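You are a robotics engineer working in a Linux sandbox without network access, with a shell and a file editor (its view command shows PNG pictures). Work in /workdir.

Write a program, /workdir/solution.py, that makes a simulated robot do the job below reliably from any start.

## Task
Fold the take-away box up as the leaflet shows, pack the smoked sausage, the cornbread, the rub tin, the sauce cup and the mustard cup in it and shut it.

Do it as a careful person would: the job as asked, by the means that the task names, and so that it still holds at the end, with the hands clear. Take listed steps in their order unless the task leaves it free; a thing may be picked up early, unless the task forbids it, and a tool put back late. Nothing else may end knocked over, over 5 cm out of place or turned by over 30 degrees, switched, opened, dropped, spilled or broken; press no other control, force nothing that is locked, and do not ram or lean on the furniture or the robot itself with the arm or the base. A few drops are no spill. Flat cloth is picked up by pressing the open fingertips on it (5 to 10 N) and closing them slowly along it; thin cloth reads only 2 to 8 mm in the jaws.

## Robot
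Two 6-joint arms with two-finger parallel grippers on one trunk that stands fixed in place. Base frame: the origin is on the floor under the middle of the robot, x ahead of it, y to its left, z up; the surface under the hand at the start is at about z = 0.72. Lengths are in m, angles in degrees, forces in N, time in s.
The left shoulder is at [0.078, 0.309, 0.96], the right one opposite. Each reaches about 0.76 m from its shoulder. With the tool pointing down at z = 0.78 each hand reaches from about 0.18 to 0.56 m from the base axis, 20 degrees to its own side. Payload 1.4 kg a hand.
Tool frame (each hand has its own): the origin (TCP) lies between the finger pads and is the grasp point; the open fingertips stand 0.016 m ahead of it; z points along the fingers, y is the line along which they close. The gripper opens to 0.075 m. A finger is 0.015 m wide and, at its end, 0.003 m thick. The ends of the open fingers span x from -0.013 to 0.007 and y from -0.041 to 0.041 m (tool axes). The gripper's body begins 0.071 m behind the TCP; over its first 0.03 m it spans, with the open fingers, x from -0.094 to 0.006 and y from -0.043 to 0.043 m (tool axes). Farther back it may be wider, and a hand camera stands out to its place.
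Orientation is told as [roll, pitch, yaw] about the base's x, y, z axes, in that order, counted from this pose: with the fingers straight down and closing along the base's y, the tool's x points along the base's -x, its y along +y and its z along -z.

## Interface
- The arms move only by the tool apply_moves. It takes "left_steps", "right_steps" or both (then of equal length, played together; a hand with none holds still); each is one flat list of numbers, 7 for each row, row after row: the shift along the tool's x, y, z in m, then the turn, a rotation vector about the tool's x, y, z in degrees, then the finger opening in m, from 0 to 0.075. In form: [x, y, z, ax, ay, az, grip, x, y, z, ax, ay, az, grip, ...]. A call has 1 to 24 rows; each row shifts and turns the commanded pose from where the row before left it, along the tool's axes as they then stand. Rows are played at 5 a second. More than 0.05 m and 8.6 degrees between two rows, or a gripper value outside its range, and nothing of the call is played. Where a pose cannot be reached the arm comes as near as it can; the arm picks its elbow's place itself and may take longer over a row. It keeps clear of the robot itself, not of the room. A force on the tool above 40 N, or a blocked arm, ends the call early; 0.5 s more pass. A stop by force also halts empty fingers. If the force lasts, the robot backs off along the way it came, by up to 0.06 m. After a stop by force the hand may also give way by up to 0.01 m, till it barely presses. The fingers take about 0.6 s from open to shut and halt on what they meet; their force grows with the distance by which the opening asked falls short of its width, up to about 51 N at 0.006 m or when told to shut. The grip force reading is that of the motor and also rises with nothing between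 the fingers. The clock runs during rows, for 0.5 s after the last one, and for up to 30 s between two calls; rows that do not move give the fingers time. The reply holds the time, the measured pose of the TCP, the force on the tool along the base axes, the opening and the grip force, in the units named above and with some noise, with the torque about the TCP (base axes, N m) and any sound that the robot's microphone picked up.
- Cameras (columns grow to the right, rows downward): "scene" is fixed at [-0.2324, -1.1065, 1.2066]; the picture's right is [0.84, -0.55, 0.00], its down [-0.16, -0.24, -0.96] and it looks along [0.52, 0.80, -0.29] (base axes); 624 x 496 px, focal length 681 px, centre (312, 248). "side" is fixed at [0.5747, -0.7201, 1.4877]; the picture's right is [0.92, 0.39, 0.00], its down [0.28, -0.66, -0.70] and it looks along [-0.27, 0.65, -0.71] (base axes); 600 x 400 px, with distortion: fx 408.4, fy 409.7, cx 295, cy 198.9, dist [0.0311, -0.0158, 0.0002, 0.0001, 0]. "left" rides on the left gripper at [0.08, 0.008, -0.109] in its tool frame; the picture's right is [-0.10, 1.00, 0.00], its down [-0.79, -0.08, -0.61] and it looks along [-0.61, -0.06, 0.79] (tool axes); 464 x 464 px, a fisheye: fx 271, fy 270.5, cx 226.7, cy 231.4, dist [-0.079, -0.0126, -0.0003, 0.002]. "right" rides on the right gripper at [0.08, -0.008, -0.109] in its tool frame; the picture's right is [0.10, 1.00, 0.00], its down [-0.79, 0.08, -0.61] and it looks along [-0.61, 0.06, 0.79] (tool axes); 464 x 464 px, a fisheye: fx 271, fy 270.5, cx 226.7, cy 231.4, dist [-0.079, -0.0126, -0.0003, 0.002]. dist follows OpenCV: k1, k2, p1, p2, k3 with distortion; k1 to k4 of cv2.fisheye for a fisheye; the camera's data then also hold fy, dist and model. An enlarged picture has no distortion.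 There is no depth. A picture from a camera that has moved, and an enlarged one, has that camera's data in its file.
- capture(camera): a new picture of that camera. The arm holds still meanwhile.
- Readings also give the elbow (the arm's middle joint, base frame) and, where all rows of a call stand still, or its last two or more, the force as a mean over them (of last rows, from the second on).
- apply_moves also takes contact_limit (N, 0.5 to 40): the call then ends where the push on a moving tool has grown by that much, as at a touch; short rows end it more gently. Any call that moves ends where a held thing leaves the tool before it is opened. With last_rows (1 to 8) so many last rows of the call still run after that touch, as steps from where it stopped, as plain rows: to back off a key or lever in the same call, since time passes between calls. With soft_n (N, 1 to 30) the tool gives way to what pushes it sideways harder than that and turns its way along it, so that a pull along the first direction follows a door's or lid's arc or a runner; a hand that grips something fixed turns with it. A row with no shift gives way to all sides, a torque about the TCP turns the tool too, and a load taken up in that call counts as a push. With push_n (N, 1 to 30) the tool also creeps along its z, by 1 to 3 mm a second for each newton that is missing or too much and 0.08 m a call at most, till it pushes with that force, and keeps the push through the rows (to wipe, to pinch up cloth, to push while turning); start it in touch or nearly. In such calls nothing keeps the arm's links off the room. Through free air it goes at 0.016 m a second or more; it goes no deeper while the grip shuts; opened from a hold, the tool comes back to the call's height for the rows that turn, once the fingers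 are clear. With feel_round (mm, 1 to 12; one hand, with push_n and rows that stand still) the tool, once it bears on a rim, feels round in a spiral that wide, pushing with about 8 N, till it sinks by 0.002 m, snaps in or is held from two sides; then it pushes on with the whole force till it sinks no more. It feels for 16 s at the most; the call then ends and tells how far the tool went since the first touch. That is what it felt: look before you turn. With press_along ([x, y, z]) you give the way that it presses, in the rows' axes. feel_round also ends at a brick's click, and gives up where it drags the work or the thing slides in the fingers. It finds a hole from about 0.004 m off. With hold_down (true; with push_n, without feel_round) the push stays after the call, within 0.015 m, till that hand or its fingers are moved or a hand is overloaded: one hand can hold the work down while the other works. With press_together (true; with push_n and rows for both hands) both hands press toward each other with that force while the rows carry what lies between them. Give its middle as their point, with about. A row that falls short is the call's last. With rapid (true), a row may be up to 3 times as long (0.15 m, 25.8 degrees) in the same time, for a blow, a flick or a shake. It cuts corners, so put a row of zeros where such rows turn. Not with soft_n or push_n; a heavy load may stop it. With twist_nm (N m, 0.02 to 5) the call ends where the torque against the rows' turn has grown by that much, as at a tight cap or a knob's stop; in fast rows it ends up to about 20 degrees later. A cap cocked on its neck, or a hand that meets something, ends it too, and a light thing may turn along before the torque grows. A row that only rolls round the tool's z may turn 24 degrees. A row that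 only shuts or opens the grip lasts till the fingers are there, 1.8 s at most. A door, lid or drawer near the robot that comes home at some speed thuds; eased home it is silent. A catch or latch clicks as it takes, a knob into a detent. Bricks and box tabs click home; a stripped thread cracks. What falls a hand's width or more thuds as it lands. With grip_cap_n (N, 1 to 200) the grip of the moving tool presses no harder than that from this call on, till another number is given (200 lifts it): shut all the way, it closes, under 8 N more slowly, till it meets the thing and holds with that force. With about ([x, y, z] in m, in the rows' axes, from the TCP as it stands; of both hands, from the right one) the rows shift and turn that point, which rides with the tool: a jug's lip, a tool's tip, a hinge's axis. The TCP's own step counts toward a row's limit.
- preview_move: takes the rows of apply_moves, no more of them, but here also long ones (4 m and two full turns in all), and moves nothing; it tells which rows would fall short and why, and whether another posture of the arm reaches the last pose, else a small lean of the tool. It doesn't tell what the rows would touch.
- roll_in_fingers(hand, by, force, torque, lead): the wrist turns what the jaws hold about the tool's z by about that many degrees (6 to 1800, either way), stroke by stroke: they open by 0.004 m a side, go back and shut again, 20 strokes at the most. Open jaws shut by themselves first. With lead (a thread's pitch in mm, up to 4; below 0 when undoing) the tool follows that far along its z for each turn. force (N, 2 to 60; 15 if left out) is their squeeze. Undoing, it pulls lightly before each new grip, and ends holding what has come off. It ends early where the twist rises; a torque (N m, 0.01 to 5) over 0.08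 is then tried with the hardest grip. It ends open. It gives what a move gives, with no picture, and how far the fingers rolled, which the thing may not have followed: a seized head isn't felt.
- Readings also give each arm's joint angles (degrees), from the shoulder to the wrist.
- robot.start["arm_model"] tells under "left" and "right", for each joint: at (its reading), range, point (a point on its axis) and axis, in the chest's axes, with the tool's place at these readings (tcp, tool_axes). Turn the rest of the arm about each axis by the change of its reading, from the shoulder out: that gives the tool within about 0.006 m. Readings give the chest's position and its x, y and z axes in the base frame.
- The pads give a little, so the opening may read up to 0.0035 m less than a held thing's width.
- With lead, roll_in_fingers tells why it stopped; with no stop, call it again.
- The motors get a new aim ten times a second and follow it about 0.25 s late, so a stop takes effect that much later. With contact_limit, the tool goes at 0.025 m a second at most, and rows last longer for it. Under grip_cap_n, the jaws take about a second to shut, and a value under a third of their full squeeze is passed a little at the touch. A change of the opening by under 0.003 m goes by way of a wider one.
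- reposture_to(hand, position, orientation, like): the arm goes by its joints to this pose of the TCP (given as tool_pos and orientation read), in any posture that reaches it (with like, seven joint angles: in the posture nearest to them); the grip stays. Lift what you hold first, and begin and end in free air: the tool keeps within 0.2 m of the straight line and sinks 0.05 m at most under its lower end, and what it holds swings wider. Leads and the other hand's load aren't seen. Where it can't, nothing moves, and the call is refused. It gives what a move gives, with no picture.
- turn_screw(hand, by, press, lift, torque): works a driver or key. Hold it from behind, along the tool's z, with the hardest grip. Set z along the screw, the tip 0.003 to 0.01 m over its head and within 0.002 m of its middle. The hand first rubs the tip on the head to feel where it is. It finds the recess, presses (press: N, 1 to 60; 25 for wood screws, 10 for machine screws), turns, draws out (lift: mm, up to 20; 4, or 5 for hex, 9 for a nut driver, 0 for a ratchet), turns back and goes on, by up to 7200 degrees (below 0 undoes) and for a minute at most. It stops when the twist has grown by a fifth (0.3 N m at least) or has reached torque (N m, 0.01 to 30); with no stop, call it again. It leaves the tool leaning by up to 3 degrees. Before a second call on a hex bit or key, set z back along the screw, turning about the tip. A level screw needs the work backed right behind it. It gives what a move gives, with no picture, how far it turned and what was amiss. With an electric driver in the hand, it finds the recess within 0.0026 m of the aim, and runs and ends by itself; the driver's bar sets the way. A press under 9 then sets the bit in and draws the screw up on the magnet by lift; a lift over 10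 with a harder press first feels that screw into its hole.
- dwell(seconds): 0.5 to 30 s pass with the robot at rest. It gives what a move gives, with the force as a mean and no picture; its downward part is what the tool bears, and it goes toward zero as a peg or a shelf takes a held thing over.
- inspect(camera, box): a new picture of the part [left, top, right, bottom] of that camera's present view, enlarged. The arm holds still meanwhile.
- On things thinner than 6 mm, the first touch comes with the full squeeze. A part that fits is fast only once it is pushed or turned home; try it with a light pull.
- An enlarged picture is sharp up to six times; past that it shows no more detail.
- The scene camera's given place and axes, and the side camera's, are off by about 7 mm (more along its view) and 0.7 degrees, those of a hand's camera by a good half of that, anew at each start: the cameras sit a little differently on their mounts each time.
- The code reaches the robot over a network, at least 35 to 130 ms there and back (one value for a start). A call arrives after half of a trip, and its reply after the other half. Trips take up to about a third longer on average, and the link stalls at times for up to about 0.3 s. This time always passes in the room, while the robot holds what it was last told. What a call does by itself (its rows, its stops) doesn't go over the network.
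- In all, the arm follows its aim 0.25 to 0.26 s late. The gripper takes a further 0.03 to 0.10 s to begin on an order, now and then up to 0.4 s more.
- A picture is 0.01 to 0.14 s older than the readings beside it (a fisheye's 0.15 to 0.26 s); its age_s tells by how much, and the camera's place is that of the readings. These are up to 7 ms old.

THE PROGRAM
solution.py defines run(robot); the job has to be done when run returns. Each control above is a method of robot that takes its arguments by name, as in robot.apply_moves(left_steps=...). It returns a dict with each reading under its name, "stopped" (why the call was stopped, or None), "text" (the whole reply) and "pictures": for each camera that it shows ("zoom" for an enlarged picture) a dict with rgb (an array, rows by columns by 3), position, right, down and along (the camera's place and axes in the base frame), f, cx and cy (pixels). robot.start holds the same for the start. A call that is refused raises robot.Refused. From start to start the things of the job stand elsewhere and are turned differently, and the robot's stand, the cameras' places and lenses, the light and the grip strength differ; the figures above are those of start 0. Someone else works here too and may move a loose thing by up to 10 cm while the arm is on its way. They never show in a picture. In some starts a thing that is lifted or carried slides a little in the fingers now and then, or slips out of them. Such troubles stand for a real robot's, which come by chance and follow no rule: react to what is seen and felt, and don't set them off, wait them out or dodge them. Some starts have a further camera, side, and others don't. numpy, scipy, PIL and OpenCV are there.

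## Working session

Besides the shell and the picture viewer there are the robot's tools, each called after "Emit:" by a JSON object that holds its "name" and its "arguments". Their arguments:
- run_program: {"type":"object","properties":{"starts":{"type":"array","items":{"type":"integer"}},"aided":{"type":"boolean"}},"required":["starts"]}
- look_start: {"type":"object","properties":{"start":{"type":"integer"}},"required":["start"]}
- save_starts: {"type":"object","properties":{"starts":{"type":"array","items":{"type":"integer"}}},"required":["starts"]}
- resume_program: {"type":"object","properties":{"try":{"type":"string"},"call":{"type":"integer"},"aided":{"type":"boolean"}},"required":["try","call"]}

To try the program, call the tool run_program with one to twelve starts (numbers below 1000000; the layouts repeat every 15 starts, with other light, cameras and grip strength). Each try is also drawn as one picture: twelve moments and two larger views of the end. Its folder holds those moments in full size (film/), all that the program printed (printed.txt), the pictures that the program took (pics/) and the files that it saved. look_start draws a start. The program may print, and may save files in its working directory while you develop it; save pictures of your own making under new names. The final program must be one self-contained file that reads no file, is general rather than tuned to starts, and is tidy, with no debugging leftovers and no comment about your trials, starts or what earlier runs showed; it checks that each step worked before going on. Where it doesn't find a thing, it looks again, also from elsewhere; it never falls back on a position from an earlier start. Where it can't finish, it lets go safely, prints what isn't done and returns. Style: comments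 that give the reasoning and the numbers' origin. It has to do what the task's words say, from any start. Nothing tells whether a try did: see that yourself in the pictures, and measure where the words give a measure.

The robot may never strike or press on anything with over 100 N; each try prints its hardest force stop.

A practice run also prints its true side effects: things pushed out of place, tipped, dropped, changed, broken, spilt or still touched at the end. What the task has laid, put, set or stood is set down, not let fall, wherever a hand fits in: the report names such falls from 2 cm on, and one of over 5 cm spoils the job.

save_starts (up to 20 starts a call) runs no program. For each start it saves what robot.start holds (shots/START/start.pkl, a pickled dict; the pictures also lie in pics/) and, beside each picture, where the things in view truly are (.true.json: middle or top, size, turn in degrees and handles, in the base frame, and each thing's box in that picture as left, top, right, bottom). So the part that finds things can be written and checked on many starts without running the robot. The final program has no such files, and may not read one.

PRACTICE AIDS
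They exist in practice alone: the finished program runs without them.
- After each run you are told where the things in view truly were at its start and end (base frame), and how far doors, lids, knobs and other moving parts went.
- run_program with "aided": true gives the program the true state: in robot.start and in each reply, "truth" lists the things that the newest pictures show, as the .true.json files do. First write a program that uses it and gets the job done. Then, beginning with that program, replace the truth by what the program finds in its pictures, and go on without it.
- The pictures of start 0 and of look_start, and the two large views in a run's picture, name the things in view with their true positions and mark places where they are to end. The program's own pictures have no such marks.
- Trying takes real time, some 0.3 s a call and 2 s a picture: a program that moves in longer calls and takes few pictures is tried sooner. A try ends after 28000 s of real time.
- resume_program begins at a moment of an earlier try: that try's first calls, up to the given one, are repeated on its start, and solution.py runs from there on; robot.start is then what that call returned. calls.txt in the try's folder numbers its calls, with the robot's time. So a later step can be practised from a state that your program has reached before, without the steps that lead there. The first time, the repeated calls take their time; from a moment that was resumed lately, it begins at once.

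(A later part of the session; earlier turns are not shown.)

```bash
cd /workdir; ls; ls src; wc -l src/*.py; cat mk.sh
```

```text
e5.py
last.sh
mk.sh
mont.py
off.py
offl.py
old
pics
place.py
runs
shots
show_truth.py
solution.py
src
start0
t1.py
t10.py
t11.py
t12.py
t13.py
t14.py
t15.py
t16.py
t17.py
t18.py
t2.py
t3.py
t4.py
t5.py
t6.py
t7.py
t8.py
t9.py
tmp
arm.py
box.py
cam.py
dev.py
job.py
kin.py
late.py
main.py
plan.py
see.py
  177 src/arm.py
   40 src/box.py
  107 src/cam.py
   92 src/dev.py
  499 src/job.py
   96 src/kin.py
  145 src/late.py
  144 src/main.py
  148 src/plan.py
  176 src/see.py
 1624 total
#!/bin/bash
# usage: [R=NNN:mark] ./mk.sh test.py
cd /workdir; cat src/kin.py src/arm.py src/box.py src/plan.py src/cam.py src/see.py src/job.py src/late.py src/main.py src/dev.py "$@" > solution.py
if [ -n "$R" ]; then d=$(ls -d runs/${R%%:*}*|head -1); f=/workdir/$d/mark_${R##*:}.pkl; echo "RESUME='$f'" >> solution.py; echo $d $(grep "MARK ${R##*:} " $d/log.txt); else echo "RESUME=None" >> solution.py; fi
```

```bash
cd /workdir; cat src/box.py; cat src/arm.py
```

```text
# ---------------------------------------------------------------- the box

# Box frame: origin on the table under the floor's middle, y toward the lid, x across. Panels are given as they
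# lie in the flat blank: parent, a point on the crease, the way the panel extends from it, and its outline.
CARD = 0.003
PANELS = {'floor': (None, None, None, [(-.1015, -.089), (.1015, -.089), (.1015, .089), (-.1015, .089)])}
for name, parent, y0, y1, w0, w1 in (('front', 'floor', -.089, -.142, .102, .102), ('top', 'front', -.142, -.149, .0985, .0985),
                                     ('inner', 'top', -.149, -.1997, .0985, .096), ('back', 'floor', .089, .142, .102, .102),
                                     ('lid', 'back', .142, .310, .097, .097), ('flap', 'lid', .310, .356, .095, .082)):
    PANELS[name] = (parent, (0, y0), (0, np.sign(y0)), [(-w0, y0), (w0, y0), (w1, y1), (-w1, y1)])
for x, tag in ((1, '+'), (-1, '-')):
    PANELS['side' + tag] = ('floor', (.1015 * x, 0), (x, 0), np.multiply([(.1015, -.0857), (.1545, -.0857), (.1545, .0857), (.1015, .0857)], (x, 1)))
    for y, end in ((-1, 'front ear'), (1, 'back ear')):
        PANELS[end + tag] = ('side' + tag, (.129 * x, .0857 * y), (0, y),
                             np.multiply([(.105, .0857), (.153, .0857), (.153, .126), (.141, .1455), (.105, .1455)], (x, y)))
    PANELS['wing' + tag] = ('lid', (.097 * x, .242), (x, 0), np.multiply(
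        [(.097, .149), (.108, .152), (.122, .164), (.134, .18), (.142, .198), (.142, .286), (.097, .304)], (x, 1)))


def unfold(angles):
    """For each panel, the transform from its place in the flat blank to its place at these crease angles (degrees)."""
    T = {'floor': np.eye(4)}
    for name, (parent, point, out, _) in PANELS.items():
        if parent:
            p = np.array([*point, CARD / 2])
            R = rv(rad(angles.get(name, 0)) * np.array([out[1], -out[0], 0.0]))
            T[name] = T[parent] @ pose(p - R @ p, R)
    return T


def slabs(B, angles, without=()):
    """The panels as (pose, half size) of cuboids in the base frame."""
    out = []
    for name, T in unfold(angles).items():
        if name not in without:
            low, high = np.min(PANELS[name][3], 0), np.max(PANELS[name][3], 0)
            out.append((B @ T @ pose([*(low + high) / 2, CARD / 2]), np.array([*(high - low) / 2, CARD / 2])))
    return out


# ---------------------------------------------------------------- driving the arms

JOINTS = [0, 1, 3, 4, 5, 6]
PLAY = rad([0.42, 1.2, 0.9, 0.85, 0.9, 0.95])
SLACK = rad([0.22, 0.11, 0.0, 0.09, 0.19, 0.2])
BIAS = rad([0.0, -0.2, -0.1, 0.0, 0.0, 0.0])
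STIFF = np.array([67, 67, 60, 11, 14, 8.5])
TIP = np.array([0.0, 0.0, 0.016])
OPEN = 0.075
UP = np.array([0.0, 0.0, 1.0])


class Trouble(Exception):
    """A step didn't work out."""


class Arm:
    """Plans in the joints' true angles and queues rows; Rig.run plays them."""

    def __init__(self, start, side):
        self.side, self.s = side, 1 if side == 'right' else -1
        self.off = np.zeros(6)
        self.qc = rad(start[side + '_joint angles'])[JOINTS]
        self.read(start)
        self.qd, self.dir = self.q.copy(), np.zeros(6)
        self.grip, self.push, self.at = OPEN, np.zeros(3), TIP
        self.rows = []

    def read(self, reply):
        if self.side + '_joint angles' not in reply:
            return
        self.qr = rad(reply[self.side + '_joint angles'])[JOINTS]
        self.qs = self.qr - SLACK * np.clip((self.qc - self.qr) / rad(0.4), -1, 1)
        self.width = reply[self.side + '_gripper_width']
        self.squeeze = reply[self.side + '_gripper_force']
        self.force = np.array(reply[self.side + '_ft_force'])

    @property
    def q(self): return self.qs + self.off

    @property
    def T(self): return fk(self.q, self.s)

    @property
    def aim(self): return fk(self.qd, self.s)

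    def bend(self, q, push, at):
        """How far the soft joints must be driven past q to press with that force at the tool's point `at`."""
        return jacobian(q, self.s).T @ np.r_[push, np.cross(fk(q, self.s)[:3, :3] @ at, push)] / STIFF

    def overdrive(self, q, push):
        """How far the commanded tool then lies beyond the real one. The robot calls an arm blocked at about 0.11 m."""
        return norm(fk(q + self.bend(q, push, TIP), self.s)[:3, 3] - fk(q, self.s)[:3, 3])

    def follow(self, path, grip=None, push=None, at=None):
        """Queues joint angles row by row; opening and push glide to their new values on the way."""
        n = len(path)
        grips = np.linspace(self.grip, self.grip if grip is None else grip, n + 1)[1:]
        pushes = np.linspace(self.push, self.push if push is None else push, n + 1)[1:]
        self.at = self.at if at is None else at
        for q, self.grip, self.push in zip(path, grips, pushes):
            self.dir = np.clip(self.dir + (q - self.qd) / rad(0.15), -1, 1)
            self.qd = q
            self.rows.append((q - self.off + BIAS + (PLAY + SLACK) * self.dir + self.bend(q, self.push, self.at), self.grip))
        return self

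    def line(self, T, v=0.15, w=38, n=None, **more):
        A = self.aim
        n = n or int(5 * max(norm(T[:3, 3] - A[:3, 3]) / v, norm(logm(A[:3, :3].T @ T[:3, :3])) / rad(w))) + 1
        path, room = ik(between(A, T, np.arange(1, n + 1) / n), self.s)
        if room.min() < -0.03:
            raise Trouble('the %s arm cannot reach %s' % (self.side, T[:3, 3].round(3)))
        return self.follow(path, **more)

    def shift(self, d, **more):
        return self.line(pose(d) @ self.aim, **more)

    def stay(self, n=1, **more):
        return self.follow([self.qd] * n, **more)

    def swing(self, q, **more):
        F = fk(np.linspace(self.qd, q, 13), self.s)
        turns = norm(logm(np.swapaxes(F[:-1, :3, :3], 1, 2) @ F[1:, :3, :3]))
        n = int(12 * max(norm(np.diff(F[:, :3, 3], axis=0)).max() / 0.044, turns.max() / rad(7.6))) + 1
        return self.follow(np.linspace(self.qd, q, n + 1)[1:], **more)


class Rig:
    def __init__(self, robot):
        self.robot, self.t, self.moved = robot, 0.0, 0.0
        self.arms = self.left, self.right = Arm(robot.start, 'left'), Arm(robot.start, 'right')

    def other(self, arm):
        return self.left if arm is self.right else self.right

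    def call(self, name, **arguments):
        reply = getattr(self.robot, name)(**arguments)
        self.t = reply.get('t', self.t)
        if name in ('apply_moves', 'reposture_to'):
            self.moved = self.t
        for arm in self.arms:
            arm.read(reply)
        return reply

    def sync(self, arm, poses):
        """Rows are steps from the last command, so the command is first set to a known pose: the first that is granted."""
        for T in poses:
            q = ik(T, arm.s)[0]
            try:
                self.call('reposture_to', hand=arm.side, position=T[:3, 3].tolist(), like=np.insert(np.degrees(q), 2, 0).tolist(),
                          orientation=Rot.from_matrix(T[:3, :3] @ DOWN).as_euler('xyz', degrees=True).tolist())
            except self.robot.Refused:
                log('refused', arm.side, T[:3, 3])
                continue
            arm.qc, arm.qd, arm.dir, arm.push, arm.rows = q, q + arm.off, np.zeros(6), np.zeros(3), []
            return
        raise Trouble('the %s arm finds no way to a first pose' % arm.side)

    def run(self, **options):
        """Plays the queued rows of both arms together."""
        queues = {arm: arm.rows for arm in self.arms if arm.rows}
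        steps = {arm: [] for arm in queues}
        for arm in queues:
            arm.rows = []
        for i in range(max(map(len, queues.values()), default=0)):
            legs = {}
            for arm, rows in queues.items():
                q, grip = rows[min(i, len(rows) - 1)]
                last = steps[arm][-1][1] if steps[arm] else arm.qc
                q = np.clip(q, LIMITS[0] + 0.005, LIMITS[1] - 0.005)
                legs[arm] = fk(last, arm.s), fk(q, arm.s), q, grip
            # A row may go 0.05 m and 8.6 degrees (0.150 rad) at the most.
            k = 1 + int(max(max(norm(A[:3, 3] - B[:3, 3]) / 0.049, norm(logm(A[:3, :3].T @ B[:3, :3])) / 0.148)
                            for A, B, _, _ in legs.values()))
            for arm, (A, B, q, grip) in legs.items():
                P = between(A, B, np.linspace(0, 1, k + 1))
                for j, D in enumerate(inv(P[:-1]) @ P[1:]):
                    row = np.r_[D[:3, 3], np.degrees(logm(D[:3, :3])), np.clip(grip, 0, OPEN)]
                    steps[arm].append((row, q if j == k - 1 else ik(P[j + 1], arm.s)[0]))
        for i in range(0, max(map(len, steps.values()), default=0), 24):
            for arm, rows in steps.items():
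                arm.qc = rows[i:i + 24][-1][1]
            reply = self.call('apply_moves', **options, **{arm.side + '_steps': np.concatenate([r for r, _ in rows[i:i + 24]]).tolist()
                                                           for arm, rows in steps.items()})
            if reply['stopped']:
                log('STOP', reply['stopped'], [(a.side, np.degrees(a.qc - a.qr).round(1), norm(fk(a.qc, a.s)[:3, 3] - fk(a.qr, a.s)[:3, 3])) for a in steps])
                for arm in self.arms:
                    arm.qc, arm.qd, arm.push = arm.qr, arm.q, np.zeros(3)
            elif 'out of reach' in reply['text']:
                # The call ended with the row that fell short, so the command is that row's, or nearly.
                row = int(re.search(r'row (\d+)', reply['text'].split('out of reach')[1])[1])
                for arm, rows in steps.items():
                    arm.qc, arm.qd = rows[min(i + row, len(rows)) - 1][1], arm.q
            if reply['stopped'] or 'out of reach' in reply['text']:
                raise Trouble('a move fell short: %s' % (reply['stopped'] or [l for l in reply['text'].split('\n') if 'reach' in l][0]))

    def rest(self):
        """The soft joints creep on for about half a second after a call, and a fisheye picture is a quarter second old."""
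        self.run()
        if self.t < self.moved + 0.75:
            self.call('dwell', seconds=0.8)

    def settle(self, *arms, tol=0.0012, tries=2):
        """Nudges each joint that friction has left short of its aim."""
        for arm in arms:
            arm.stay(2)
        self.run()
        for _ in range(tries):
            for arm in arms:
                if norm(arm.aim[:3, 3] - arm.T[:3, 3]) > tol:
                    way = np.sign(arm.qd - arm.q) * (np.abs(arm.qd - arm.q) > rad(0.08))
                    lead = np.maximum((arm.qc + arm.off - arm.q - BIAS) * way, 0.85 * PLAY + SLACK)
                    arm.rows += [(np.where(way, arm.qd - arm.off + BIAS + way * lead, arm.qc), arm.grip)] * 2
                    arm.dir = np.where(way, way, arm.dir)
            self.run()
```

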